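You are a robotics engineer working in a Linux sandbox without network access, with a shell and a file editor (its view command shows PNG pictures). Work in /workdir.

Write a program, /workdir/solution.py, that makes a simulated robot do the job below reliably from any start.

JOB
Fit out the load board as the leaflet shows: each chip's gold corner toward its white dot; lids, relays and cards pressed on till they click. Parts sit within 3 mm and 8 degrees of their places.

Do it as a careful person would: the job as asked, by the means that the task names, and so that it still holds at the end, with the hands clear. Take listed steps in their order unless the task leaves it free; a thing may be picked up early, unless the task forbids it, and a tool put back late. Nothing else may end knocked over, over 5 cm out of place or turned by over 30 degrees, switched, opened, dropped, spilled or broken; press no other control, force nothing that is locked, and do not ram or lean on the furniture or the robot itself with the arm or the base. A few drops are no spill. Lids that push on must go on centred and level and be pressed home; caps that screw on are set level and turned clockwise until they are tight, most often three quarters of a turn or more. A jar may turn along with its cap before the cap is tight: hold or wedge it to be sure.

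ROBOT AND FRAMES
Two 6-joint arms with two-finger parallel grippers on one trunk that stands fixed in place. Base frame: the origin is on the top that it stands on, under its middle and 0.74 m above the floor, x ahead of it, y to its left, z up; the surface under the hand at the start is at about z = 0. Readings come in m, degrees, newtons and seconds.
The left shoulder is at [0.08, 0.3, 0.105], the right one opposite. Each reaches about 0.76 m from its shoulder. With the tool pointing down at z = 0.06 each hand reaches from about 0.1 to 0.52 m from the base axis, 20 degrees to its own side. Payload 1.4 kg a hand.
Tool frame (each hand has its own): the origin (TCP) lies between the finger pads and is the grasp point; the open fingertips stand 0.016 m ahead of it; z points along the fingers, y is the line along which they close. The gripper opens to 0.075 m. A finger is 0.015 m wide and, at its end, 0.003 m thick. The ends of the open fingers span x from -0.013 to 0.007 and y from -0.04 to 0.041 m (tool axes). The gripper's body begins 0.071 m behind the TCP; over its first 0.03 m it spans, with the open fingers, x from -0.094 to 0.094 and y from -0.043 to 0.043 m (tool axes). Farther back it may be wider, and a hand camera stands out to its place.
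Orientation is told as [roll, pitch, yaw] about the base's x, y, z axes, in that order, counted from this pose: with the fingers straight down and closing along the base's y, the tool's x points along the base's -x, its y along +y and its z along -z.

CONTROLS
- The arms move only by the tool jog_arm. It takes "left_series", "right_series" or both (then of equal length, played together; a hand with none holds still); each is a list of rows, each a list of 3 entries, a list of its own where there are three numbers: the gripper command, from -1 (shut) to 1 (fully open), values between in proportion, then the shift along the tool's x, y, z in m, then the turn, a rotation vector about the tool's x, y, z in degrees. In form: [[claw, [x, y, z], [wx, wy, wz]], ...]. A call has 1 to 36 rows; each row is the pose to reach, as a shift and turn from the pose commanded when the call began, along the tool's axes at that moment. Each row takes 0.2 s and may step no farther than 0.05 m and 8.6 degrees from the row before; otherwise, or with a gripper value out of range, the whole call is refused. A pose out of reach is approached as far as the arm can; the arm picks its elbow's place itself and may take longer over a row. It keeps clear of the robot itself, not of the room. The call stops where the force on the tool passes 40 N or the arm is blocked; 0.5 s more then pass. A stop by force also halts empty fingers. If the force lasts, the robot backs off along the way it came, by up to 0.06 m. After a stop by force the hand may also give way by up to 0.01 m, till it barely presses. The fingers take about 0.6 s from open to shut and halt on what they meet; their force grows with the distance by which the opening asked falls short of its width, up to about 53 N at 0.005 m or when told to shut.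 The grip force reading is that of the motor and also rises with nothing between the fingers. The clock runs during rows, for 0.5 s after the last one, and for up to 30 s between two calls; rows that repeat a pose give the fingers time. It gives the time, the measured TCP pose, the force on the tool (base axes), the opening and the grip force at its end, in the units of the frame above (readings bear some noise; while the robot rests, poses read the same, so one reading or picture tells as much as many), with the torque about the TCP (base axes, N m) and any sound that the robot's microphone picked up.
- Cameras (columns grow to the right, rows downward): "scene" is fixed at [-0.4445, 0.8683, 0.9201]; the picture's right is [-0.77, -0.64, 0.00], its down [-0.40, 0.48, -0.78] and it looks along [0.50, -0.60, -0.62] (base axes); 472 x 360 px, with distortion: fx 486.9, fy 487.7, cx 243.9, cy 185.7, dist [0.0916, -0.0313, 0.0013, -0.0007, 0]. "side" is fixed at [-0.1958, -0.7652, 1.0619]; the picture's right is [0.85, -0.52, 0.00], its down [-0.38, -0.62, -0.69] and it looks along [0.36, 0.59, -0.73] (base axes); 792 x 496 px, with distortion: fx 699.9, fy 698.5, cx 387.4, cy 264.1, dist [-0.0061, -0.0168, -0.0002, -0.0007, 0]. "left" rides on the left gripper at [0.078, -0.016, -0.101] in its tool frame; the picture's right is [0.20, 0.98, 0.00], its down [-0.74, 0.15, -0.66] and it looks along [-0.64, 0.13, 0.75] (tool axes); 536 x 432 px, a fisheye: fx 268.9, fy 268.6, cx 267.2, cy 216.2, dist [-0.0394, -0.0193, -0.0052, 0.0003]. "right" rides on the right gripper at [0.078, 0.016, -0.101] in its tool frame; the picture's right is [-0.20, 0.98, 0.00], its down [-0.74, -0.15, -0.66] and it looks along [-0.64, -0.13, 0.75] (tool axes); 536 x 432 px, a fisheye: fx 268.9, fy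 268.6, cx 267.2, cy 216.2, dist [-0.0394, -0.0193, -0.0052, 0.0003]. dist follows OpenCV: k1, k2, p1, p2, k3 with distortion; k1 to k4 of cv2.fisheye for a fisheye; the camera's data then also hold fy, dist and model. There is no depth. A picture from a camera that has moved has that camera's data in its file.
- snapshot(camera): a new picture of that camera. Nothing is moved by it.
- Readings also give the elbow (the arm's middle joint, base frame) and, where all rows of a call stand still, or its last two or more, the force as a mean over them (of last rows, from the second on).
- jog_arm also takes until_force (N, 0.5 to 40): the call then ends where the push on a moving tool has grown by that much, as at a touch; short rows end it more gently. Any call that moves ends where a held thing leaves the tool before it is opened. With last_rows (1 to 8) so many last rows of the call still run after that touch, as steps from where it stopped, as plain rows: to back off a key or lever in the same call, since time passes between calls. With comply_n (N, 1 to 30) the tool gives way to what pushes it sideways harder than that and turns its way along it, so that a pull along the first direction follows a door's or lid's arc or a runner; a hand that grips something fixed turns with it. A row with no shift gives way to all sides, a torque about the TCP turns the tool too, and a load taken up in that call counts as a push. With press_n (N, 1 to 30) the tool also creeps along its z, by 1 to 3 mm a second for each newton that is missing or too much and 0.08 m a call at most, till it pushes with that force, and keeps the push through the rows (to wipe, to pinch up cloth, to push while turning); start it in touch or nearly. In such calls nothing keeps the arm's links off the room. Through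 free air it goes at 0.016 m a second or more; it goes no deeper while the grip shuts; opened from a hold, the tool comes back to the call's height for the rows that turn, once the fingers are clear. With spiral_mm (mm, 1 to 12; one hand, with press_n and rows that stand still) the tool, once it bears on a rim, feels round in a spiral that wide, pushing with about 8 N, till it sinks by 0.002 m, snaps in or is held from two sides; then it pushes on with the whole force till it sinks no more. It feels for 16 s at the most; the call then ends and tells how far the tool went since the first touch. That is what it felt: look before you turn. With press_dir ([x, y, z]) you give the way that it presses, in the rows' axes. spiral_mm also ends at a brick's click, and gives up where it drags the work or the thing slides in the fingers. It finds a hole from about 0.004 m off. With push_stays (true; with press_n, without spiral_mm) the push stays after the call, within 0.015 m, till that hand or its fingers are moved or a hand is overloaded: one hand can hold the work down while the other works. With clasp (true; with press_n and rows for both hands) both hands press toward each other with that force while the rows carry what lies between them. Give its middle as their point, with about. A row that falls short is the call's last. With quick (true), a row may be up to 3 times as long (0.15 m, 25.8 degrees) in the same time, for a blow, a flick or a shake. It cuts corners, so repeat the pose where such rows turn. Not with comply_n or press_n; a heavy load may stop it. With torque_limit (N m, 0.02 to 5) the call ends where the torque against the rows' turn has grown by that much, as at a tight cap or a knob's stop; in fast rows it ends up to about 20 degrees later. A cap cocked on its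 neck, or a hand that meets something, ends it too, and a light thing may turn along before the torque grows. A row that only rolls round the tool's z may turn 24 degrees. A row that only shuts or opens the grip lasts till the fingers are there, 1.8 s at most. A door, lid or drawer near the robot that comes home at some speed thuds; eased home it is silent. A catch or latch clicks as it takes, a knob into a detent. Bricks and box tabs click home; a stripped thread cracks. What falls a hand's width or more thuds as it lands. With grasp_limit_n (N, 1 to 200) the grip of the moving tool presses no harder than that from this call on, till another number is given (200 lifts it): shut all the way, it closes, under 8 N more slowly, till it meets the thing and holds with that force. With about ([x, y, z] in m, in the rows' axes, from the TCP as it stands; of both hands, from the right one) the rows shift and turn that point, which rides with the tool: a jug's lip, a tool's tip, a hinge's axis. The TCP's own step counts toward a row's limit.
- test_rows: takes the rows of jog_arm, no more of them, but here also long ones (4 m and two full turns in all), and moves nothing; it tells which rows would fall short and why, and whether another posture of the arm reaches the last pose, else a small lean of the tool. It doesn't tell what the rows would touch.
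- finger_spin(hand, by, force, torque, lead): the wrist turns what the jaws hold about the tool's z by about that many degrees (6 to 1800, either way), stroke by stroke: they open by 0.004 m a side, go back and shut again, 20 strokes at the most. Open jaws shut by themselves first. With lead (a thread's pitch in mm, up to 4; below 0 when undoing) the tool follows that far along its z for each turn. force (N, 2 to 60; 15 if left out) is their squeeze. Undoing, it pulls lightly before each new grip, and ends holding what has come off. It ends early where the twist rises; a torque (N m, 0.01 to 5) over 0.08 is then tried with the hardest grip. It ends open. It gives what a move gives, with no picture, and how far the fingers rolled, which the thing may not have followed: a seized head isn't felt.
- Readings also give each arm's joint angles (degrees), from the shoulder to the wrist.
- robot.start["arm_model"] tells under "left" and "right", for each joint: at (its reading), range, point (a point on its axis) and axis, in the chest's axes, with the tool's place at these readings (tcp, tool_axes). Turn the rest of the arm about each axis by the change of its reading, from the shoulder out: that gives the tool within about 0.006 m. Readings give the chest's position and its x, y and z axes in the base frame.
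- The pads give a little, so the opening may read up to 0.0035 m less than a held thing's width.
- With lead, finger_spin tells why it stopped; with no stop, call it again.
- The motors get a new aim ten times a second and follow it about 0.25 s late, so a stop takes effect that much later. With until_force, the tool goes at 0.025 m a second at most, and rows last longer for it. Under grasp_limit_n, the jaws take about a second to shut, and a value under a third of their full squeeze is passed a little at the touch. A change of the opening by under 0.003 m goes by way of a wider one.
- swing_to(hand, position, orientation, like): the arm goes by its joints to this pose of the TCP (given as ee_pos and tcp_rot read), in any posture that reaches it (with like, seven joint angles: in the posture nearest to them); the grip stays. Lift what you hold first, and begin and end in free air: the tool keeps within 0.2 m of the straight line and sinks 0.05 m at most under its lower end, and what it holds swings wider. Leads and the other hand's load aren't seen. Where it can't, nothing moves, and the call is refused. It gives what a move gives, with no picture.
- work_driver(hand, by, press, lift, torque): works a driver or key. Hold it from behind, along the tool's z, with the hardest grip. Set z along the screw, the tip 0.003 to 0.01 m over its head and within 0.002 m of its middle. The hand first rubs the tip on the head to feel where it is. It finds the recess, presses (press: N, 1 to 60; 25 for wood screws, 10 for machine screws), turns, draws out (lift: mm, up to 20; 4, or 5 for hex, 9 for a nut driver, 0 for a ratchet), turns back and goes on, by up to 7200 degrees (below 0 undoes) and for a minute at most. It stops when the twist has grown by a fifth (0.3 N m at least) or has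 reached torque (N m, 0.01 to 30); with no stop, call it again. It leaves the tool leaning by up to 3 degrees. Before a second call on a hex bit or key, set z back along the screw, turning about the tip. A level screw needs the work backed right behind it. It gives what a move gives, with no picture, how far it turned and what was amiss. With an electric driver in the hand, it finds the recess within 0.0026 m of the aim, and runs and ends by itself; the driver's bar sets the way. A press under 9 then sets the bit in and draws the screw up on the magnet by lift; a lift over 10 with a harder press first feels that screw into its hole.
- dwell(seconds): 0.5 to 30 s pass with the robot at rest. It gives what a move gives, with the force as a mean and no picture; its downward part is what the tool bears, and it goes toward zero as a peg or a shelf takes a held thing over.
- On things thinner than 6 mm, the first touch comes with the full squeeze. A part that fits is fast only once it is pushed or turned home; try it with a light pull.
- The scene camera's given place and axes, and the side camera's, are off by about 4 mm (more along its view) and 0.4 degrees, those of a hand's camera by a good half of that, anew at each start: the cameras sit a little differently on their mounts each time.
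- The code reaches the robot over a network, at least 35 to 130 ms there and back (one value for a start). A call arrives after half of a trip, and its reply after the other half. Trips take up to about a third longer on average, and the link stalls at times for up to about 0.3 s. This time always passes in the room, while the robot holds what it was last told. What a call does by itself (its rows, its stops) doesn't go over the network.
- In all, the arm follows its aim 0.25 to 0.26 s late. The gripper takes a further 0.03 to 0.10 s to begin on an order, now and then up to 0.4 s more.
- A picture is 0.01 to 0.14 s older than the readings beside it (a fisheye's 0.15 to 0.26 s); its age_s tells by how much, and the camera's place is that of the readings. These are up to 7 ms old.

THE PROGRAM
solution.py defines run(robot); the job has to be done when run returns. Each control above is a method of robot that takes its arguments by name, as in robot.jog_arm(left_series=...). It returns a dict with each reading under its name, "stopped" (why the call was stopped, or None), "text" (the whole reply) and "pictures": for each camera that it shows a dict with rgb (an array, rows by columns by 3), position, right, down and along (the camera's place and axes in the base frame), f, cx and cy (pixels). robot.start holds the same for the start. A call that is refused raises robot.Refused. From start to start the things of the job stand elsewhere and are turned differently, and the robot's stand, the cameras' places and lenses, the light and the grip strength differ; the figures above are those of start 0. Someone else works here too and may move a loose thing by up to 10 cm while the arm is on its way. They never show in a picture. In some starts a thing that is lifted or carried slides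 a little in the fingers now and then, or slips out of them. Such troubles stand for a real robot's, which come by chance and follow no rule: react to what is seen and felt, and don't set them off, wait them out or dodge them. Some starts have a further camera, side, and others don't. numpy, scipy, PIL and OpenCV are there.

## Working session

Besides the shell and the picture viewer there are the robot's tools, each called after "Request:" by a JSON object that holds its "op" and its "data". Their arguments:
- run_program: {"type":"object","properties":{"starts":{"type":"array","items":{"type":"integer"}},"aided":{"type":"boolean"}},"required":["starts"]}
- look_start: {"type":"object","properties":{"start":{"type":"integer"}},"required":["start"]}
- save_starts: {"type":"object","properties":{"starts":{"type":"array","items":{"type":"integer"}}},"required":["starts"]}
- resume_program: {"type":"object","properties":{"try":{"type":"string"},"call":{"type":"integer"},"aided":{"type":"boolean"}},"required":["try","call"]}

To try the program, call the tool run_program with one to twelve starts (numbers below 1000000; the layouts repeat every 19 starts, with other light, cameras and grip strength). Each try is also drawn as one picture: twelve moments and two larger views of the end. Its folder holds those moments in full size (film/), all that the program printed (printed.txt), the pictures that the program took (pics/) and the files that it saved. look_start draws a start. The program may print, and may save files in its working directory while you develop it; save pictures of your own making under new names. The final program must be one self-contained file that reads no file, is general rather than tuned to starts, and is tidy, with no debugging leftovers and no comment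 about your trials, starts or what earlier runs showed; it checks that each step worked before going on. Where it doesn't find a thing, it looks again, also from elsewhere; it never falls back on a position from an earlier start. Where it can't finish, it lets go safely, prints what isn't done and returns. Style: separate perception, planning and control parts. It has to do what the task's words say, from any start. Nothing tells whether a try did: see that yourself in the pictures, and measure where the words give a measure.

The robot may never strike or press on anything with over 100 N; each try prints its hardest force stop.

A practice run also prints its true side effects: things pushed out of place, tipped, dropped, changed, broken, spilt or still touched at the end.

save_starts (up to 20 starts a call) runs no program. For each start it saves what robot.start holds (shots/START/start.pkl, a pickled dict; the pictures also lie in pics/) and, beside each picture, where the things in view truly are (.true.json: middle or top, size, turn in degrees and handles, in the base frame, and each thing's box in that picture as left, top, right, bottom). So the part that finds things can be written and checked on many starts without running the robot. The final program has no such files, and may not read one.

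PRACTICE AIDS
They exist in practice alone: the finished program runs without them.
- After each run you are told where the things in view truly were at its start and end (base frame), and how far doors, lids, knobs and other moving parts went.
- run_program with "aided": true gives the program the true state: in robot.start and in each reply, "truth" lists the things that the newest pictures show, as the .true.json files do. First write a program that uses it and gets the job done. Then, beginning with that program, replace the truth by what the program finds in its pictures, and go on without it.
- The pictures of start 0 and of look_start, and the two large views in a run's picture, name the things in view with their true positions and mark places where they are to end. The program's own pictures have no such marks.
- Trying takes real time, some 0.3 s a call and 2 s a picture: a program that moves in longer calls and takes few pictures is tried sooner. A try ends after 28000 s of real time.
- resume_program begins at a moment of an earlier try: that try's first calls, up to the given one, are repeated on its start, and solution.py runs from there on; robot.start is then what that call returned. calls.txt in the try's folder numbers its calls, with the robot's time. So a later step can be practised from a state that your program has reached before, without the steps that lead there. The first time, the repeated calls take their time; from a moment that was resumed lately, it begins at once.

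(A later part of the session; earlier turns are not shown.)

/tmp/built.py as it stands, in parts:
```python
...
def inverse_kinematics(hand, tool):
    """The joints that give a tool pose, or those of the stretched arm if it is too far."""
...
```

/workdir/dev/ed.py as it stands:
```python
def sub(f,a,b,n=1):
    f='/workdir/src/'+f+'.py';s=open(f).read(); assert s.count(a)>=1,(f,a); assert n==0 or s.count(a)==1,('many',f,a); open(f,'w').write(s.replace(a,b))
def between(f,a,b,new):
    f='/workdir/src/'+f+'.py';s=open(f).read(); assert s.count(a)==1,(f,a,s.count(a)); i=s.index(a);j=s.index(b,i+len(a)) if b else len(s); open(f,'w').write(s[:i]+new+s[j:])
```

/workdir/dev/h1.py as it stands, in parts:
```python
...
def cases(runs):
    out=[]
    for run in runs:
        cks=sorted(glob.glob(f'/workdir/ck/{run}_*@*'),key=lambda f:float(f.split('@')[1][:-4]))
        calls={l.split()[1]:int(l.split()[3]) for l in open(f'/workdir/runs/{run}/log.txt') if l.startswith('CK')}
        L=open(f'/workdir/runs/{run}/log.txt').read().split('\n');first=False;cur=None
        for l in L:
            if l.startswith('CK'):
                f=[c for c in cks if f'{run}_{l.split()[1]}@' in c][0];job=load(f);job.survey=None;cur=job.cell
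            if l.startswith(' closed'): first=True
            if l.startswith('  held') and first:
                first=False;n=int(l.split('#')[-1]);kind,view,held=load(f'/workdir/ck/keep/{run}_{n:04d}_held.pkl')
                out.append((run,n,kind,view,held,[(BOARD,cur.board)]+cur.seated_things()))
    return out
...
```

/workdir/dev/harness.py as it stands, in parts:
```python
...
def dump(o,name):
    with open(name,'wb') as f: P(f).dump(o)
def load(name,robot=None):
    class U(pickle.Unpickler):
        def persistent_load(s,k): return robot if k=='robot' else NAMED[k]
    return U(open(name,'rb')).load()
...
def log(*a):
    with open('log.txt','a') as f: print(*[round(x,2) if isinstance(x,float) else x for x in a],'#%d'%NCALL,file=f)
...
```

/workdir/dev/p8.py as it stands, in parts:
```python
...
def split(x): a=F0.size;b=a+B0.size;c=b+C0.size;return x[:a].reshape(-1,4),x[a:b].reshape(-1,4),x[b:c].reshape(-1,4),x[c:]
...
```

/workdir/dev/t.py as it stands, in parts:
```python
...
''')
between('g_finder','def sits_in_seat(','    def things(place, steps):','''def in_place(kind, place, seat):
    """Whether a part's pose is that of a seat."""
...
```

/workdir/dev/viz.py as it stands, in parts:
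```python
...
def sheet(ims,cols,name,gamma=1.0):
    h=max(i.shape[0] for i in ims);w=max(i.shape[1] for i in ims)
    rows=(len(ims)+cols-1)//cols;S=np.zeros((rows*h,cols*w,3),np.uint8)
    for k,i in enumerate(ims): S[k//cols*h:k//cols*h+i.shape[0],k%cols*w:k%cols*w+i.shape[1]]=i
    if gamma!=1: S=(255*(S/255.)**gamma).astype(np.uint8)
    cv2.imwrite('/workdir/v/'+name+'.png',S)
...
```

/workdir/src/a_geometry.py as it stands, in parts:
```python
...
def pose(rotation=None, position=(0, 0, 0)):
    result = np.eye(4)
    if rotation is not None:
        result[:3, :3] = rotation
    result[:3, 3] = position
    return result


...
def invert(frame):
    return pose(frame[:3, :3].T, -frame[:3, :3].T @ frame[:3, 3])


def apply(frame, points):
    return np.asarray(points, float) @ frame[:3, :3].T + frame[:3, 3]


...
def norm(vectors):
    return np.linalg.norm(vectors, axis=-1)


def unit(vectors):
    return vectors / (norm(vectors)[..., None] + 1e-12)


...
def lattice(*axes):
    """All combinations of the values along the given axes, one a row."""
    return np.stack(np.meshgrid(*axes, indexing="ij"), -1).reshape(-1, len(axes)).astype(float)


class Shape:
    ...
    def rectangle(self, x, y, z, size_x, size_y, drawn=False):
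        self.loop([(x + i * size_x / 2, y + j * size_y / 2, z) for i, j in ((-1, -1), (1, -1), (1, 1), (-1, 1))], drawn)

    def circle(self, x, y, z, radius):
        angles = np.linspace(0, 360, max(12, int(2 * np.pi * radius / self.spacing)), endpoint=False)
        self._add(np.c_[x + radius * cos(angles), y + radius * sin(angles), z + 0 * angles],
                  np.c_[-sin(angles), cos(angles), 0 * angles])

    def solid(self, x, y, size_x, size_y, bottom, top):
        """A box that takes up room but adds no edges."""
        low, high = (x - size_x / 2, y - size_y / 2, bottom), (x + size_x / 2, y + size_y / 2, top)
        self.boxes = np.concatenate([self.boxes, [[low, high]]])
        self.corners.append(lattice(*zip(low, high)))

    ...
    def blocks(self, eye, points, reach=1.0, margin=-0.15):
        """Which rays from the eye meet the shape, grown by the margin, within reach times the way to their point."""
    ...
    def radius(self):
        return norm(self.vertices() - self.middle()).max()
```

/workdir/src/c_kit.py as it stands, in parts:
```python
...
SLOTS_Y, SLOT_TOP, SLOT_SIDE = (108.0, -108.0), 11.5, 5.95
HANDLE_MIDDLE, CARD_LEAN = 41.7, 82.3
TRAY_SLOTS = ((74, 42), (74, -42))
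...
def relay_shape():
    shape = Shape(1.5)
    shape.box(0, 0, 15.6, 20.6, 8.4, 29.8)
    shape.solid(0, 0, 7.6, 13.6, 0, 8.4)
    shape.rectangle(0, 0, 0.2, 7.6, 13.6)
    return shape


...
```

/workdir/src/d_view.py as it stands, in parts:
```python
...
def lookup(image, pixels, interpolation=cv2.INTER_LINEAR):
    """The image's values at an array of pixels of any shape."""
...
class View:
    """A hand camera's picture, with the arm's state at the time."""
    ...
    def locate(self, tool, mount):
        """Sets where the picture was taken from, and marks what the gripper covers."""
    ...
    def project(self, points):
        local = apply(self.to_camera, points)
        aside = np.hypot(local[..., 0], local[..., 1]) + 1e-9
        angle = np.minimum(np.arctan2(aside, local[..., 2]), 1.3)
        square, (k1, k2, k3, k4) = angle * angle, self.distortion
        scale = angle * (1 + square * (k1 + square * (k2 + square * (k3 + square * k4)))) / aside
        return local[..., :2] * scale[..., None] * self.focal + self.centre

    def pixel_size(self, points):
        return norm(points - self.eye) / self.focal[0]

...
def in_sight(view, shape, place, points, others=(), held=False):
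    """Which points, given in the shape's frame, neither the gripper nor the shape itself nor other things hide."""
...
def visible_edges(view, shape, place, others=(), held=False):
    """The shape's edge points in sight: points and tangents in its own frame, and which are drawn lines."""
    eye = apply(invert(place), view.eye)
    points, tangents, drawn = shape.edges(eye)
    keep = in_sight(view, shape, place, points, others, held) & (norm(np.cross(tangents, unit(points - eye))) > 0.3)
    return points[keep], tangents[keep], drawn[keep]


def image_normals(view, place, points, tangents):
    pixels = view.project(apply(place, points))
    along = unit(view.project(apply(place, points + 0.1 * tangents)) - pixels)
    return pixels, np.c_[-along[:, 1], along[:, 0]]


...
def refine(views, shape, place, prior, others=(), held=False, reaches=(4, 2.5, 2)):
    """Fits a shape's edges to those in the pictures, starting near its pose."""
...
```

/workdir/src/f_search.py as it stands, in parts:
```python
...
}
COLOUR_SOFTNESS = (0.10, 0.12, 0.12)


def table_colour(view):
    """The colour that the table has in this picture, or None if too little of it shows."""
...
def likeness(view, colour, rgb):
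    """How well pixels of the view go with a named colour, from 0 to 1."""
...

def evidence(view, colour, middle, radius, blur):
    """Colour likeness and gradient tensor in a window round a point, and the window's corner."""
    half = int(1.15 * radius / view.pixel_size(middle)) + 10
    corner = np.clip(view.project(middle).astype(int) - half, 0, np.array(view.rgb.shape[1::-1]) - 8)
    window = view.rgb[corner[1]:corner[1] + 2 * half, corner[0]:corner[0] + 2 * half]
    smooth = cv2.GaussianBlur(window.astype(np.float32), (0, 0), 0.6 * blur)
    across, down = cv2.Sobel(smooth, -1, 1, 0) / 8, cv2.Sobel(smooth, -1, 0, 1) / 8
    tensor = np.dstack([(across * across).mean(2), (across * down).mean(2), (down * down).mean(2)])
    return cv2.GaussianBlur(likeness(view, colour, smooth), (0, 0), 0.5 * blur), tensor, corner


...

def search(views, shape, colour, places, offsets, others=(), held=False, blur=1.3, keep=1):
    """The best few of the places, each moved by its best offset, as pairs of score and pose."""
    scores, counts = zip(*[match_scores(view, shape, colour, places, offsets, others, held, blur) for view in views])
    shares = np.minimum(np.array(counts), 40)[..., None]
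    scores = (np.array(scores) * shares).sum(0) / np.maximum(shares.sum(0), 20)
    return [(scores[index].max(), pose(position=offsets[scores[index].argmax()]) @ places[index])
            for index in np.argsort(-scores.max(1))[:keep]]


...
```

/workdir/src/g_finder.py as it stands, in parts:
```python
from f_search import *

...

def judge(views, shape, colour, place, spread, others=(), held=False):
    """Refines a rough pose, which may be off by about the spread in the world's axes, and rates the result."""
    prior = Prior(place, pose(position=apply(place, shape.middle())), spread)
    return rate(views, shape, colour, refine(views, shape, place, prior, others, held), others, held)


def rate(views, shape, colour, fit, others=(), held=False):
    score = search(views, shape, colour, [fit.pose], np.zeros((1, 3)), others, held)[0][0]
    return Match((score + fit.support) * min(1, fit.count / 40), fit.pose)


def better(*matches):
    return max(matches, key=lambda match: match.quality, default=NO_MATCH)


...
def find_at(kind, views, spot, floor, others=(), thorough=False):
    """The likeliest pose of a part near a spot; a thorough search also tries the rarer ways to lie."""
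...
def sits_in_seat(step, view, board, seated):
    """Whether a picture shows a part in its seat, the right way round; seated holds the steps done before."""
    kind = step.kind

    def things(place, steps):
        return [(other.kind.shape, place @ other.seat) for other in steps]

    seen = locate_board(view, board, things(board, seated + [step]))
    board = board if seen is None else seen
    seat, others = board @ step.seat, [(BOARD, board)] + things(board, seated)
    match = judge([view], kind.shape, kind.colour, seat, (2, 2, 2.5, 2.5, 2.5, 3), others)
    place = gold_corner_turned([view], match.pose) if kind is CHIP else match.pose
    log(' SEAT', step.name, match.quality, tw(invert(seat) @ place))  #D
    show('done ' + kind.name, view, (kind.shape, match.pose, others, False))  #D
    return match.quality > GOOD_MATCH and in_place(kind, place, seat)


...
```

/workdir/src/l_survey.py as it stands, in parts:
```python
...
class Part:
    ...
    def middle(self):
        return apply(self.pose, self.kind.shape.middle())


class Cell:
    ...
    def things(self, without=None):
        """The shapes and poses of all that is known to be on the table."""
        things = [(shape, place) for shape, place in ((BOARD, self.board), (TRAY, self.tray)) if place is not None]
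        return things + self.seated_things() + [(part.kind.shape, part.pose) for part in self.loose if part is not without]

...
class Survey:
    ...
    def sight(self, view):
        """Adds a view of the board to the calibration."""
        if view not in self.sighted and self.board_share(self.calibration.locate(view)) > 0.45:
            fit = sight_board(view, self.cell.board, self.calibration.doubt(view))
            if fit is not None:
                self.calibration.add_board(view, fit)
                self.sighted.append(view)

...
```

```bash
cd /workdir; sed -n '/^class Shape/,$p' src/a_geometry.py; cat dev/h5.py; ls dev/f*.py; head -30 dev/f7.py
```

```text
class Shape:
    """A thing made of boxes and upright cylinders, with sample points along its visible edges."""

    def __init__(self, spacing):
        self.spacing = spacing
        self.points, self.tangents = np.zeros((0, 3)), np.zeros((0, 3))
        self.drawn = np.zeros(0, bool)
        self.boxes, self.cylinders, self.limbs = np.zeros((0, 2, 3)), np.zeros((0, 5)), []
        self.corners, self.inlays = [], np.zeros((0, 2, 3))

    def _add(self, points, tangents, drawn=False):
        self.points, self.tangents = np.vstack([self.points, points]), np.vstack([self.tangents, tangents])
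        self.drawn = np.r_[self.drawn, [drawn] * len(points)]

    def _sample(self, start, end):
        start, end = np.array(start, float), np.array(end, float)
        length = norm(end - start)
        count = max(1, round((length - 2.4) / self.spacing) + 1)
        along = np.linspace(1.2, length - 1.2, count) if count > 1 else np.array([length / 2])
        direction = (end - start) / length
        return start + along[:, None] * direction, np.tile(direction, (count, 1))

    def line(self, start, end, drawn=False):
        """An edge between two faces or colours, or with drawn a thin light line."""
        self._add(*self._sample(start, end), drawn)

    def loop(self, corners, drawn=False):
        for start, end in zip(corners, corners[1:] + corners[:1]):
            self.line(start, end, drawn)

    def rectangle(self, x, y, z, size_x, size_y, drawn=False):
        self.loop([(x + i * size_x / 2, y + j * size_y / 2, z) for i, j in ((-1, -1), (1, -1), (1, 1), (-1, 1))], drawn)

    def circle(self, x, y, z, radius):
        angles = np.linspace(0, 360, max(12, int(2 * np.pi * radius / self.spacing)), endpoint=False)
        self._add(np.c_[x + radius * cos(angles), y + radius * sin(angles), z + 0 * angles],
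                  np.c_[-sin(angles), cos(angles), 0 * angles])

    def solid(self, x, y, size_x, size_y, bottom, top):
        """A box that takes up room but adds no edges."""
        low, high = (x - size_x / 2, y - size_y / 2, bottom), (x + size_x / 2, y + size_y / 2, top)
        self.boxes = np.concatenate([self.boxes, [[low, high]]])
        self.corners.append(lattice(*zip(low, high)))

    def box(self, x, y, size_x, size_y, bottom, top):
        self.solid(x, y, size_x, size_y, bottom, top)
        for z in (bottom, top):
            self.rectangle(x, y, z, size_x, size_y)
        for corner in lattice((x - size_x / 2, x + size_x / 2), (y - size_y / 2, y + size_y / 2)):
            self.line((*corner, bottom), (*corner, top))

    def rod(self, x, y, radius, bottom, top):
        """A cylinder that takes up room but adds no edges."""
        self.cylinders = np.vstack([self.cylinders, (x, y, radius, bottom, top)])
        angles, heights = lattice(np.arange(0, 360, 22.5), (bottom, top)).T
        self.corners.append(np.c_[x + radius * cos(angles), y + radius * sin(angles), heights])

    def cylinder(self, x, y, radius, bottom, top):
        self.rod(x, y, radius, bottom, top)
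        self.limbs.append((x, y, radius, bottom, top))
        for z in (bottom, top):
            self.circle(x, y, z, radius)

    def inlay(self, beside, on):
        """Pairs of points beside and on a patch that is not of the thing's own colour."""
        self.inlays = np.concatenate([self.inlays, np.stack([beside, on], 1)])

    def edges(self, eye):
        """Points, tangents and kinds of the edges, with the cylinders' sides as they show from the eye."""
        points, tangents = [self.points], [self.tangents]
        for x, y, radius, bottom, top in self.limbs:
            towards = eye[:2] - (x, y)
            spread = np.arccos(min(1.0, radius / max(norm(towards), 1e-6)))
            for angle in np.arctan2(towards[1], towards[0]) + np.array([-spread, spread]):
                foot = (x + radius * np.cos(angle), y + radius * np.sin(angle))
                side = self._sample((*foot, bottom), (*foot, top))
                points.append(side[0])
                tangents.append(side[1])
        points = np.vstack(points)
        return points, np.vstack(tangents), np.r_[self.drawn, np.zeros(len(points) - len(self.drawn), bool)]

    def blocks(self, eye, points, reach=1.0, margin=-0.15):
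        """Which rays from the eye meet the shape, grown by the margin, within reach times the way to their point."""
        rays = points - eye
        rays = np.where(abs(rays) < 1e-9, 1e-9, rays)[:, None]
        low, high = (self.boxes[:, 0] - margin - eye) / rays, (self.boxes[:, 1] + margin - eye) / rays
        enter, leave = np.minimum(low, high).max(2), np.maximum(low, high).min(2)
        if len(self.cylinders):
            x, y, radius, bottom, top = self.cylinders.T
            square = rays[..., 0] ** 2 + rays[..., 1] ** 2
            middle = (rays[..., 0] * (x - eye[0]) + rays[..., 1] * (y - eye[1])) / square
            half = middle ** 2 - ((x - eye[0]) ** 2 + (y - eye[1]) ** 2 - (radius + margin) ** 2) / square
            half = np.sign(half) * np.sqrt(abs(half))
            low, high = (bottom - margin - eye[2]) / rays[..., 2], (top + margin - eye[2]) / rays[..., 2]
            enter = np.c_[enter, np.maximum(middle - half, np.minimum(low, high))]
            leave = np.c_[leave, np.minimum(middle + half, np.maximum(low, high))]
        return ((enter < leave) & (enter < reach) & (leave > 0)).any(1)

    def vertices(self):
        return np.vstack(self.corners)

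    def outline(self):
        """Points spread over the shape's edges."""
        return np.vstack([self.vertices(), self.points[::5]])

    def middle(self):
        return (self.vertices().min(0) + self.vertices().max(0)) / 2

    def radius(self):
        return norm(self.vertices() - self.middle()).max()
from harness import *
import re
for d in sorted(glob.glob('/workdir/runs/02[6-9]*')+glob.glob('/workdir/runs/03*')):
    run=os.path.basename(d)
    if len(sys.argv)>1 and not re.search(sys.argv[1],run): continue
    for l in open(d+'/log.txt'):
        m=re.match(r'  tilt (\S+) .* true \[\((\[.*?\]), (\S+), (\d+)\)\] #(\d+)',l)
        if m:
            f=f'/workdir/ck/keep/{run}_{int(m[5]):04d}_held.pkl'
            if not os.path.exists(f): continue
            kind,view,held=load(f);t0=time.time();r=locate_held(kind,view,held,(),True)
            c=apply(r.pose,kind.shape.middle());t=np.degrees(np.arccos(r.pose[2,2]))
            print(run,m[5],kind.name[:3],'old',m[1],'new %.1f'%tilt_of(invert(r.pose)@view.tool),'q %.2f'%r.quality,'world %.1f true %s'%(t,m[4]),(np.array(eval(m[2]))-c).round(),'%.1fs'%(time.time()-t0),'<<<' if abs(t-int(m[4]))>3 else '')
dev/f1.py
dev/f2.py
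dev/f3.py
dev/f4.py
dev/f5.py
dev/f6.py
dev/f7.py
from f5 import *
ims=[]
for s in map(int,sys.argv[1:]):
    su,known=pickle.load(open(f'sv/su{s}.pkl','rb'));h=su.heights(known[0][1]);T=Terrain(h,known).maps[0][::2,::2]/4
    im=cv2.applyColorMap(np.clip(np.sqrt(T/200)*255,0,255).astype(np.uint8),cv2.COLORMAP_JET);b=cv2.resize(su.bare().astype(np.uint8),None,fx=2,fy=2,interpolation=0)
    im[(T==0)&(b==0)]=60;im=cv2.resize(im[::-1,::-1],None,fx=.7,fy=.7,interpolation=cv2.INTER_AREA);cv2.putText(im,str(s),(5,20),0,.6,(255,255,255));ims.append(im)
sheet(ims,2,'sv')
```

```bash
cd /workdir; ls runs/033_start51/pics | sed -n '1,8p;60,64p'; ls runs/033_start51/pics | wc -l; f=$(ls runs/033_start51/pics/*.json | sed -n 30p); echo $f; cat $f | tr -d ' \n' | cut -c1-700; grep -c snap runs/033_start51/trace.txt; ls ck | grep 033_start51 | head -3
```

```text
000_left.json
000_left.png
000_right.json
000_right.png
000_scene.json
000_scene.png
000_side.json
000_side.png
095_right.png
1006_right.json
1006_right.png
1009_right.json
1009_right.png
332
runs/033_start51/pics/095_right.json
{"position":[0.4501,-0.1039,0.1579],"right":[-0.9577,-0.2879,-0.0114],"down":[-0.1938,0.6144,0.7648],"along":[-0.2131,0.7347,-0.6441],"f":268.9,"cx":267.2,"cy":216.2,"fy":268.6,"dist":[-0.0394,-0.0193,-0.0052,0.0003],"model":"fisheye","age_s":0.195}
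169
033_start51_0@178.2.pkl
033_start51_10@617.2.pkl
033_start51_11@1153.0.pkl
```

```bash
cd /workdir; cat > dev/vw.py <<'F'
from harness import *
import json,re,functools
@functools.lru_cache(None)
def snaps(run):
    d=f'/workdir/runs/{run}';fs=sorted([f for f in glob.glob(d+'/pics/*.json') if not os.path.basename(f).startswith('000') and 'true' not in f],key=lambda f:int(os.path.basename(f).split('_')[0]))
    out={};w={'l':75,'r':75};k=0;last=None
    for l in open(d+'/trace.txt'):
        p=l.split()
        if p[1]=='snap':
            if k<len(fs): out[int(p[0])]=(fs[k],w[last[0]] if last else 75,last)
            k+=1
        else: w[p[3]]=float(re.search(r' w (\S+)',l)[1]);last=(p[3],eval(re.search(r' P (\[.*?\])',l)[1]))
    return out
@functools.lru_cache(3)
def job_at(run,tag): return load(sorted(glob.glob(f'/workdir/ck/{run}_{tag}@*'))[0])
def view_at(run,call,cal):
    f,w,last=snaps(run)[call];p=json.load(open(f));hand='left' if 'left' in os.path.basename(f) else 'right'
    p['rgb']=cv2.imread(f[:-5]+'.png')[:,:,::-1]
    axes=Rotation.from_matrix(np.array([p['right'],p['down'],p['along']]).T).as_matrix()
    tool=pose(axes,1000*np.array(p['position']))@invert(cal.given_mounts[hand])
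    assert norm(tool[:3,3]-last[1])<3,(tool[:3,3],last)
    v=cal.locate(View(p,hand,inverse_kinematics(hand,tool),0,w));c=table_colour(v);v.table_colour=TABLE_RGB if c is None else c
    return v
def sheet_of(items,cols=6,z=3.,box=230):
    from viz import sheet
    ims=[]
    for name,view,S,T in items:
        c=view.project(apply(T,S.middle()));A=np.array([[z,0,box/2-z*c[0]],[0,z,box/2-z*c[1]]]);im=cv2.warpAffine(view.rgb[:,:,::-1].copy(),A,(box,box),flags=cv2.INTER_CUBIC);im=np.ascontiguousarray((255*(im/255.)**.7).astype(np.uint8))
        for q in view.project(apply(T,visible_edges(view,S,T)[0])): cv2.circle(im,tuple(np.round((A@[*q,1])*8).astype(int)),6,(0,255,0),-1,cv2.LINE_AA,3)
        if len(getattr(S,'marks',())):
            for q in view.project(apply(T,S.marks[in_sight(view,S,T,S.marks)])): cv2.circle(im,tuple(np.round((A@[*q,1])*8).astype(int)),9,(255,0,255),-1,cv2.LINE_AA,3)
        cv2.putText(im,name,(3,14),0,.42,(0,255,255));ims.append(im)
    sheet(ims,cols,'sv')
F
cat > dev/q1.py <<'F'
from vw import *
builtins.log=lambda *a:None
# every close look at a relay that was not standing in the open
items=[]
for run in sorted(os.path.basename(d) for d in glob.glob('/workdir/runs/03[23]*')+glob.glob('/workdir/runs/028*')):
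    for l in open(f'/workdir/runs/{run}/log.txt'):
        m=re.match(r'(\w+) relay in K\d at \[(.*?)\]',l)
        if m: cur=(m[1],[float(x) for x in m[2].split()])
        elif re.match(r'\S.* at \[',l): cur=None
        elif l.startswith(' inspect') and cur:
            n=int(l.split('#')[-1])
            if abs(cur[1][2]-15)>2.5 or (run=='033_start51' and cur[0]=='white'): items.append((run,n,*cur))
print(len(items));pickle.dump(items,open('/tmp/q1.pkl','wb'))
import collections;print(collections.Counter(i[0] for i in items))
for it in items[:60:7]:
    try: view_at(it[0],it[1],job_at(it[0],'survey').cell.calibration);print('ok')
    except AssertionError as e: print(it,e)
F
cd dev; python q1.py
```

```text
75
Counter({'028_start36': 30, '033_start49': 22, '033_start51': 15, '033_start55': 4, '028_start28': 2, '032_start61': 2})
ok
ok
ok
ok
ok
ok
ok
ok
ok
```

```bash
cd /workdir; cp -r src dev/bak/src4; cd dev; python - <<'F'
from ed import *
sub('a_geometry','''        self.corners, self.inlays = [], np.zeros((0, 2, 3))
''','''        self.corners, self.inlays, self.plug = [], np.zeros((0, 2, 3)), np.zeros((0, 3))
''')
sub('c_kit','''    shape.rectangle(0, 0, 0.2, 7.6, 13.6)
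''','''    shape.plug = np.vstack([lattice((-3.8, 3.8), (-4.5, -1.5, 1.5, 4.5), (2, 4, 6)), lattice((-1.6, 1.6), (-6.8, 6.8), (2, 4, 6)),
                            lattice((-1.8, 0, 1.8), (-4.5, -1.5, 1.5, 4.5), [0])])
''')
between('f_search','def evidence(','def search(','''def evidence(view, colours, middle, radius, blur):
    """The likenesses to colours and the gradient tensor in a window round a point, and the window's corner."""
    half = int(1.15 * radius / view.pixel_size(middle)) + 10
    corner = np.clip(view.project(middle).astype(int) - half, 0, np.array(view.rgb.shape[1::-1]) - 8)
    window = view.rgb[corner[1]:corner[1] + 2 * half, corner[0]:corner[0] + 2 * half]
    smooth = cv2.GaussianBlur(window.astype(np.float32), (0, 0), 0.6 * blur)
    across, down = cv2.Sobel(smooth, -1, 1, 0) / 8, cv2.Sobel(smooth, -1, 0, 1) / 8
    tensor = np.dstack([(across * across).mean(2), (across * down).mean(2), (down * down).mean(2)])
    return [cv2.GaussianBlur(likeness(view, colour, smooth), (0, 0), 0.5 * blur) for colour in colours], tensor, corner


def outline_pairs(view, shape, place, points, tangents, gap):
    """For the edge points on a shape's outline, points a gap inside and outside of it."""
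    eye = apply(invert(place), view.eye)
    aside = unit(np.cross(tangents, points - eye)) * gap
    ahead, behind = (shape.blocks(eye, points + side * aside, np.inf, 0.0) for side in (1, -1))
    inward = aside * np.where(ahead, 1, -1)[:, None]
    return np.stack([points + inward, points - inward], 1)[ahead != behind]


def match_scores(view, shape, colour, places, offsets, others=(), held=False, blur=1.3):
    """How well the shape fits the picture at each place, moved by each offset, and how much of it is in sight."""
    middle = apply(places[0], shape.middle())
    moves = (view.project(middle + offsets) - view.project(middle))[:, None]
    colours = [colour] + [PLUG_COLOUR] * bool(len(shape.plug))
    likes, tensor, corner = evidence(view, colours, middle, shape.radius() + norm(offsets).max() + 6, blur)
    scores, counts = np.zeros((len(places), len(offsets))), np.zeros(len(places))
    for index, place in enumerate(places):
        points, tangents, _ = visible_edges(view, shape, place, others, held)
        points, tangents = points[::1 + len(points) // 130], tangents[::1 + len(points) // 130]
        pairs = outline_pairs(view, shape, place, points, tangents, 1.4 * blur * view.pixel_size(middle))
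        if len(points) < 12 or len(pairs) < 6:
            continue
        if len(shape.inlays):
            shown = in_sight(view, shape, place, shape.inlays.reshape(-1, 3), others, held).reshape(-1, 2).all(1)
            pairs = np.concatenate([pairs, shape.inlays[shown]])
        inside, outside = (lookup(likes[0], view.project(apply(place, pairs[:, side])) - corner + moves) for side in (0, 1))
        pixels, normals = image_normals(view, place, points, tangents)
        xx, xy, yy = np.moveaxis(lookup(tensor, pixels - corner + moves), -1, 0)
        across = np.maximum(0, xx * normals[:, 0] ** 2 + 2 * xy * normals.prod(1) + yy * normals[:, 1] ** 2)
        across, along = np.sqrt(across), np.sqrt(np.maximum(0, xx + yy - across))
        sharpness = (np.maximum(0, across - along) / (across + 2)).mean(1)
        scores[index], counts[index] = inside.mean(1) - 0.7 * outside.mean(1) + sharpness, len(points)
        if len(shape.plug):
            plug = apply(place, shape.plug[in_sight(view, shape, place, shape.plug, others, held)])
            votes = lookup(likes[1], view.project(plug) - corner + moves) - 0.4
            scores[index] += 0.6 * votes.sum(1) / max(len(plug), 10)
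    return scores, counts


''')
sub('f_search','''COLOUR_SOFTNESS = (0.10, 0.12, 0.12)
''','''COLOUR_SOFTNESS = (0.10, 0.12, 0.12)
PLUG_COLOUR = "black or brass"
''')
F
cat > q2.py <<'F'
from vw import *
builtins.log=lambda *a:None
items=pickle.load(open('/tmp/q1.pkl','rb'));items=[it for i,it in enumerate(items) if it[0]!='028_start36' or i%6==0];out=[]
for run,n,col,at in items[int(sys.argv[1]):int(sys.argv[2])]:
    cell=job_at(run,'9').cell;kind=WHITE_RELAY if col=='white' else ORANGE_RELAY
    v=view_at(run,n,cell.calibration);others=[t for t in cell.things() if t[0] is not kind.shape];t=time.time()
    m=better(*[find_at(kind,[v],np.array(at)*(1,1,0),h,others,True) for h in ({0,14} if at[2]>19 else {0})])
    if m.pose is None: m=Match(0,pose(position=at))
    out.append((f'{run[-2:]} {n} q{m.quality:.2f} z{m.pose[2,2]:.1f} {time.time()-t:.1f}s',v,kind.shape,m.pose))
sheet_of(out,7,2.2,200)
F
python q2.py 0 50
```

```text
(no output)
```

View /workdir/v/sv.png

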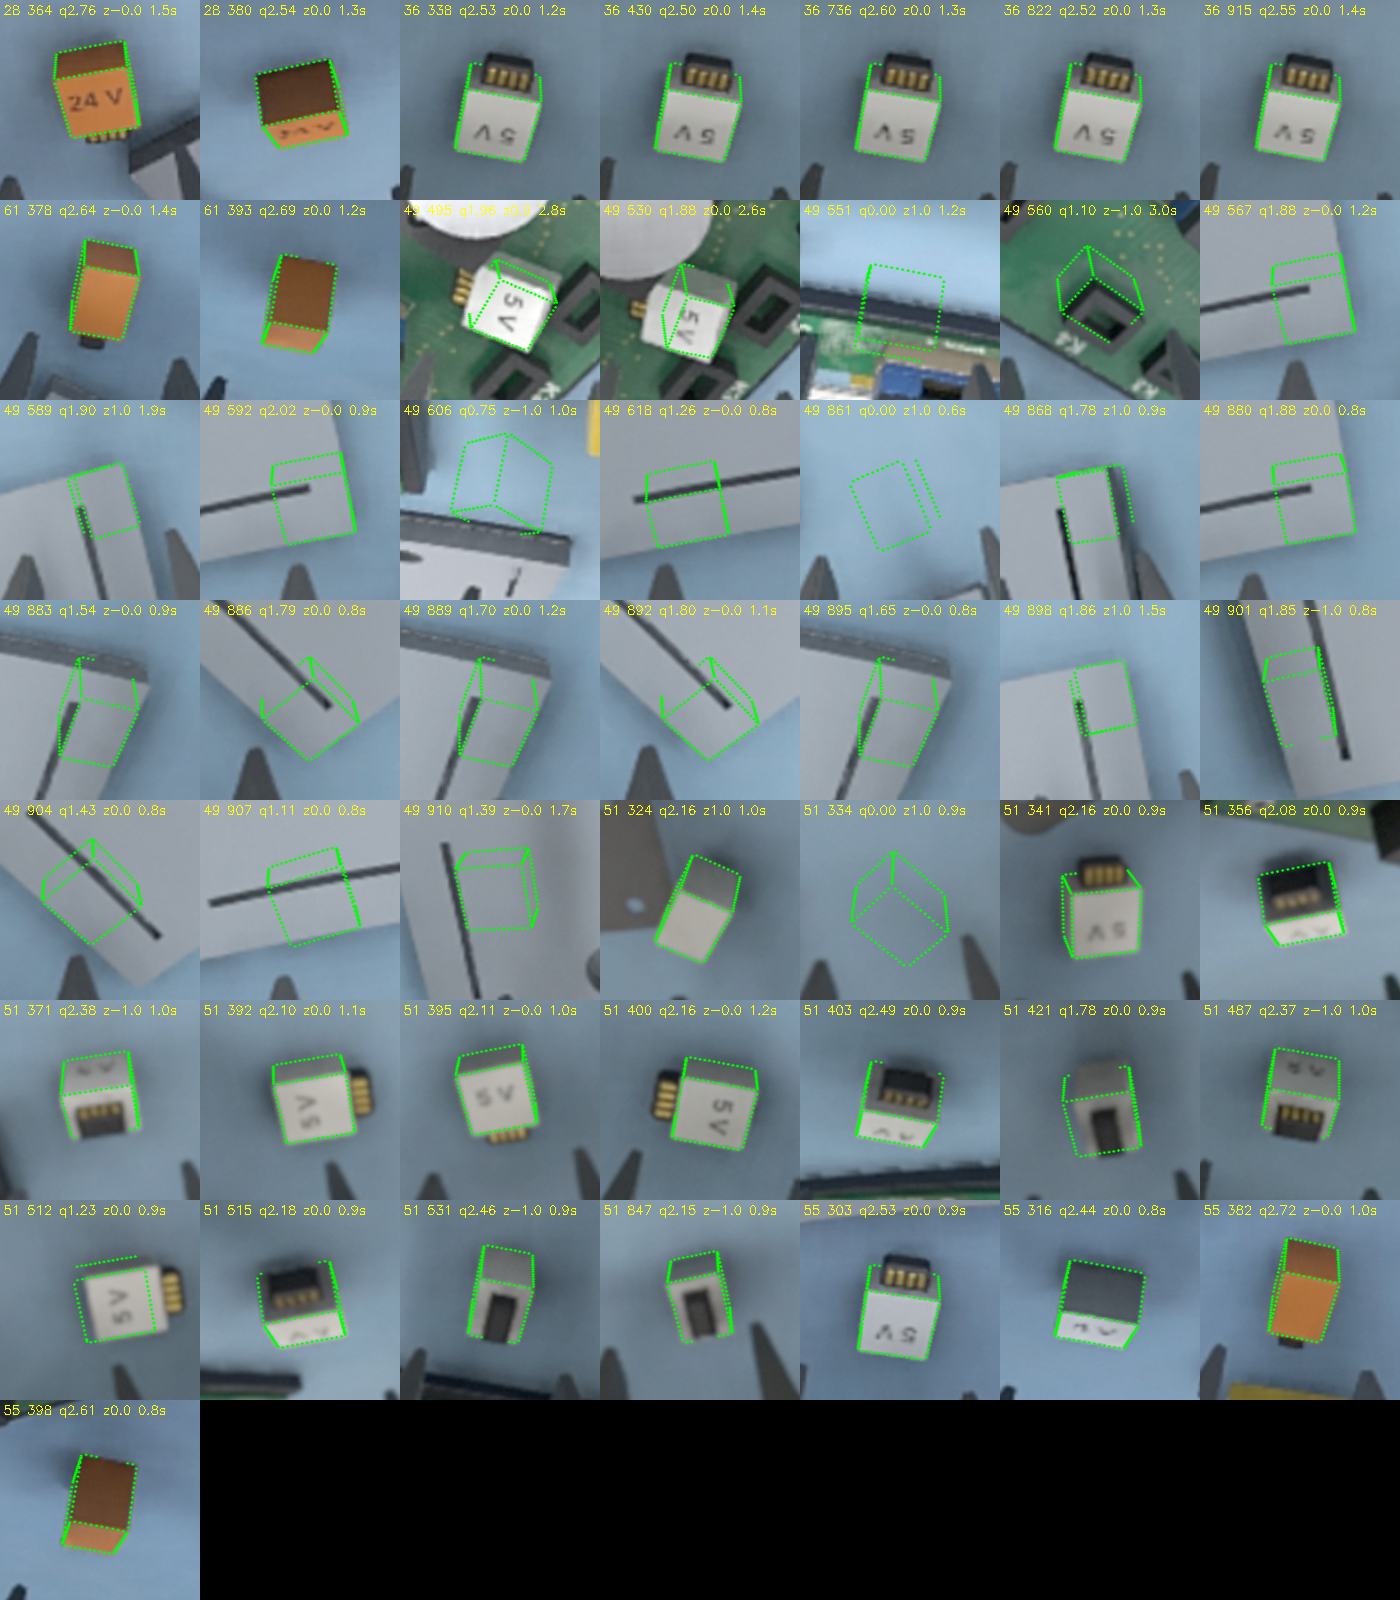

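```bash
cd /workdir/dev; sed -i "s/getattr(S,'marks',())/S.plug/; s/S.marks/S.plug/g" vw.py; python - <<'F'
from ed import *
between('g_finder','def judge(','def rate(','''def borrowed_edges(view, shape, place, others):
    """Which of a shape's edge points lie, in the picture, on an edge of one of the other things."""
    pixels, normals = image_normals(view, place, *visible_edges(view, shape, place, others)[:2])
    borrowed, size = np.zeros(len(pixels), bool), view.pixel_size(place[:3, 3])
    middle = view.project(apply(place, shape.middle()))
    for other, other_place in others:
        near = norm(view.project(apply(other_place, other.points)) - middle) < (shape.radius() + 8) / size
        near[near] = in_sight(view, other, other_place, other.points[near])
        their_pixels, their_normals = image_normals(view, other_place, other.points[near], other.tangents[near])
        gaps = pixels[:, None] - their_pixels
        borrowed |= ((abs(np.sum(gaps * their_normals, 2)) < 0.5 + 1.8 / size) & (norm(gaps) < 1 + 3.5 / size)
                     & (abs(normals @ their_normals.T) > 0.95)).any(1)
    return borrowed


def judge(views, shape, colour, place, spread, others=(), seated=False):
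    """Refines a rough pose, which may be off by about the spread in the world's axes, and rates the result."""
    prior = Prior(place, pose(position=apply(place, shape.middle())), spread)
    quality, place = rate(views, shape, colour, refine(views, shape, place, prior, others), others)
    if quality > POOR_MATCH and not seated:
        borrowed = np.concatenate([borrowed_edges(view, shape, place, others) for view in views])
        quality -= 1.6 * max(0, borrowed.mean() - 0.15)
    return Match(quality, place)


''')
sub('g_finder','''(2, 2, 2.5, 2.5, 2.5, 3), others)
''','''(2, 2, 2.5, 2.5, 2.5, 3), others, seated=True)
''')
F
grep -n "judge(" ../src/*.py | cut -c1-170; python q2.py 0 50
```

```text
../src/g_finder.py:116:def judge(views, shape, colour, place, spread, others=(), seated=False):
../src/g_finder.py:144:            best = better(best, *[judge(seen_in, TRAY, "grey", rough @ turn_z(heading), (5, 5, 1, 0.4, 0.4, 3))
../src/g_finder.py:170:    return judge(views, kind.shape, kind.colour, rough[0][1], spread, others)
../src/g_finder.py:192:            best = better(*[judge(views, kind.shape, kind.colour, place, (5, 5, 4, 8, 8, 8), others) for _, place in rough])
../src/g_finder.py:211:    match = judge([view], kind.shape, kind.colour, match.pose, (3, 3, 2.5, 1.2, 1.2, 3), others)
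../src/g_finder.py:249:    match = judge([view], kind.shape, kind.colour, seat, (2, 2, 2.5, 2.5, 2.5, 3), others, seated=True)
../src/g_finder.py:317:                matches.append(judge(seen_in, kind.shape, kind.colour, place, (2, 2, 1.5, 1.5, 1.5, 3), others))
```

View /workdir/v/sv.png

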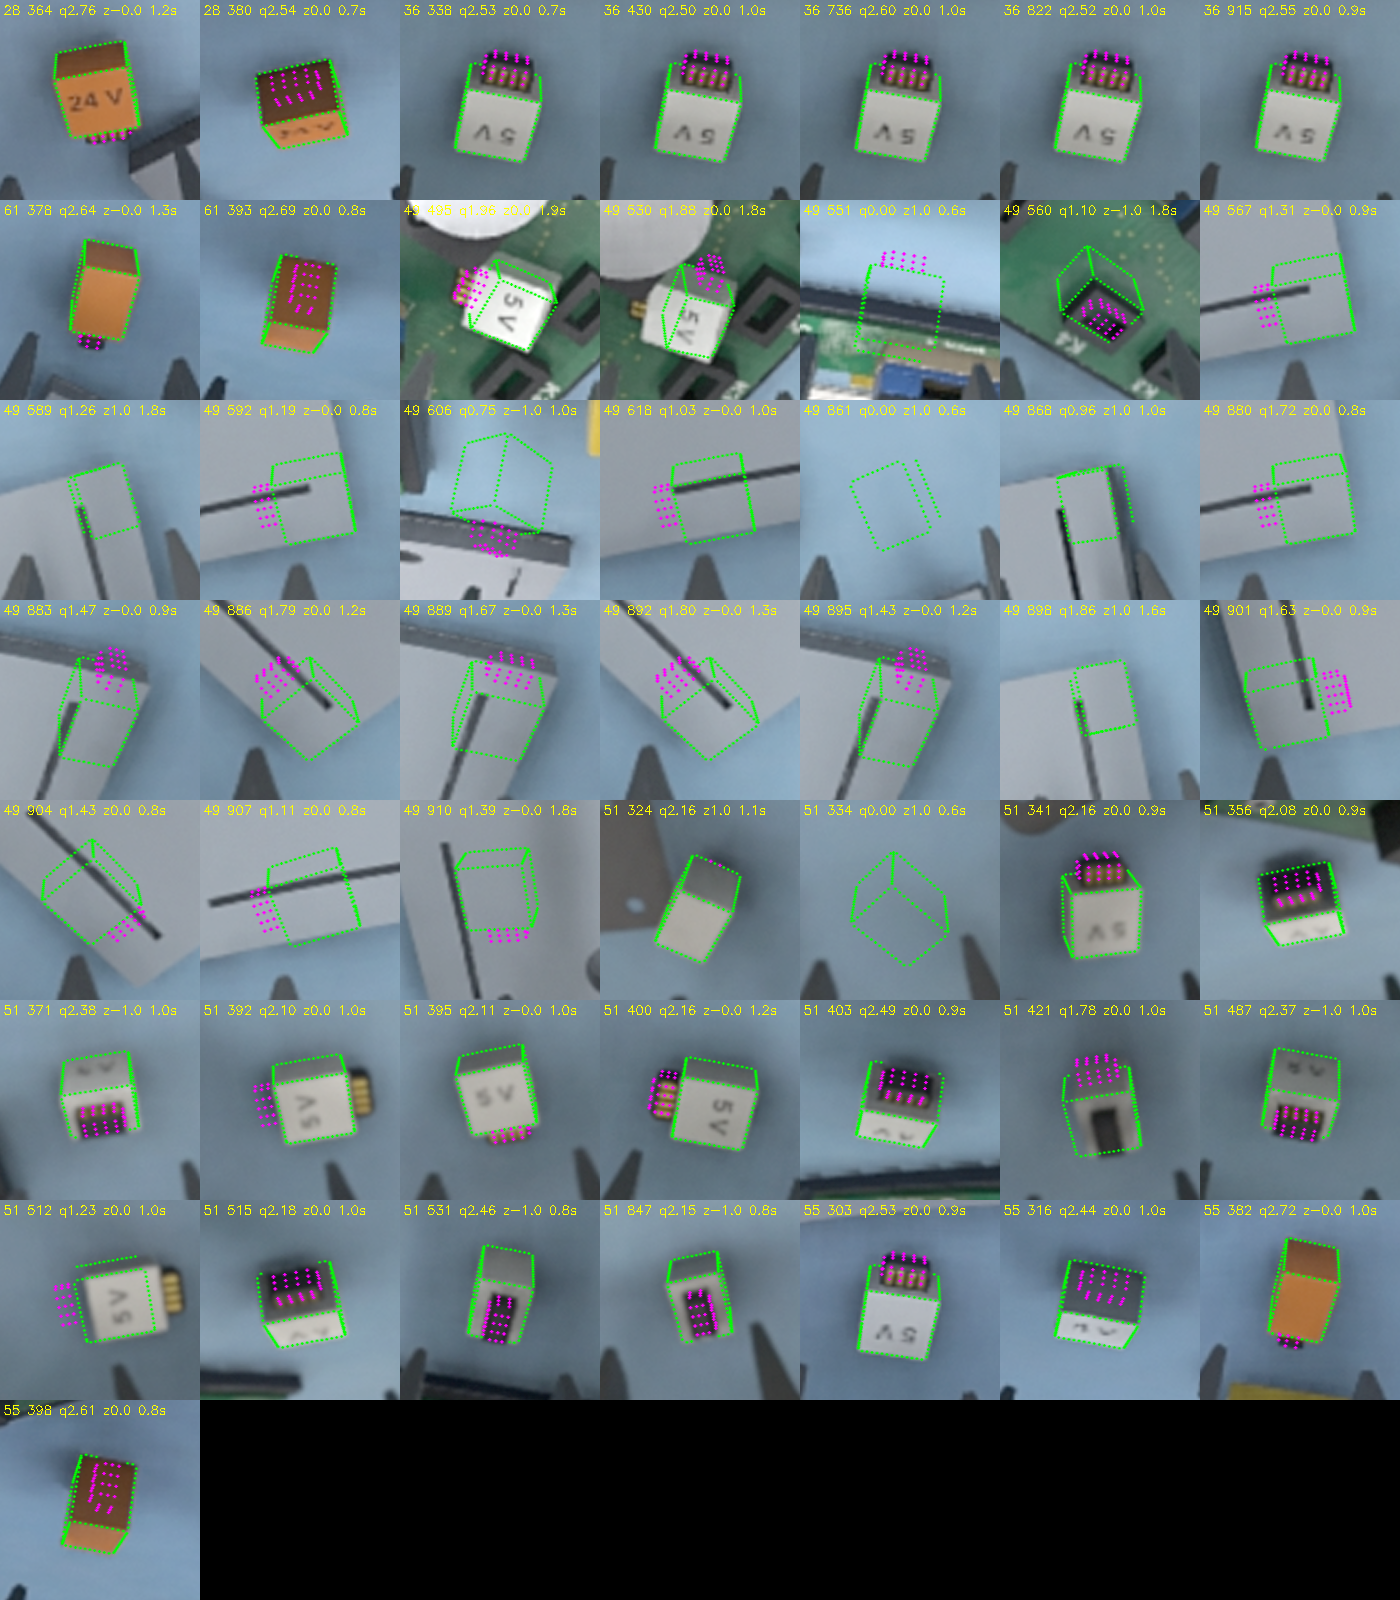

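```bash
cd /workdir/dev; python - <<'F'
from ed import *
sub('c_kit','''    shape.solid(0, 0, 7.6, 13.6, 0, 8.4)
''','''    shape.box(0, 0, 7.6, 13.6, 0, PLUG_LENGTH)
''')
sub('c_kit','''    shape.box(0, 0, 15.6, 20.6, 8.4, 29.8)
''','''    shape.box(0, 0, 15.6, 20.6, PLUG_LENGTH, 29.8)
''')
sub('c_kit','HANDLE_MIDDLE, CARD_LEAN = 41.7, 82.3','HANDLE_MIDDLE, CARD_LEAN, PLUG_LENGTH = 41.7, 82.3, 8.4')
sub('f_search','''        pairs = outline_pairs(view, shape, place, points, tangents, 1.4 * blur * view.pixel_size(middle))
''','''        body = points[:, 2] > (PLUG_LENGTH - 0.1 if len(shape.plug) else -1)
        pairs = outline_pairs(view, shape, place, points[body], tangents[body], 1.4 * blur * view.pixel_size(middle))
''')
sub('f_search','''            plug = apply(place, shape.plug[in_sight(view, shape, place, shape.plug, others, held)])
            votes = lookup(likes[1], view.project(plug) - corner + moves) - 0.4
            scores[index] += 0.6 * votes.sum(1) / max(len(plug), 10)
''','''            plug = view.project(apply(place, shape.plug[in_sight(view, shape, place, shape.plug, others, held)]))
            votes = lookup(likes[1], plug - corner + moves) * lookup(likes[2], plug - corner + moves) - 0.3
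            scores[index] += 0.6 * votes.sum(1) / max(len(plug), 10)
''')
sub('f_search','''    colours = [colour] + [PLUG_COLOUR] * bool(len(shape.plug))
    likes, tensor, corner = evidence(view, colours, middle, shape.radius() + norm(offsets).max() + 6, blur)
''','''    colours = [colour] + [PLUG_COLOUR] * bool(len(shape.plug))
    likes, tensor, corner = evidence(view, colours, middle, shape.radius() + norm(offsets).max() + 6, blur)
    likes.append(np.clip(cv2.GaussianBlur(np.sqrt(tensor[..., 0] + tensor[..., 2]), (0, 0), 1.5) / 3, 0, 1))
''')
F
sed -i 's/^items=pickle.*$/items=pickle.load(open("\/tmp\/q1.pkl","rb"));items=[it for i,it in enumerate(items) if (it[0]!="028_start36" or i%15==0) and not (it[0]=="033_start49" and it[1]>600)];out=[]/' q2.py
python - <<'F'
s=open('q2.py').read()
s=s.replace("    if m.pose is None","    if m.pose is not None and m.quality>1: m=better(m,find_at(kind,[v],apply(m.pose,kind.shape.middle())*(1,1,0),14*(at[2]>19),others,True))\n    if m.pose is None")
open('q2.py','w').write(s)
F
python q2.py 0 50
```

```text
(no output)
```

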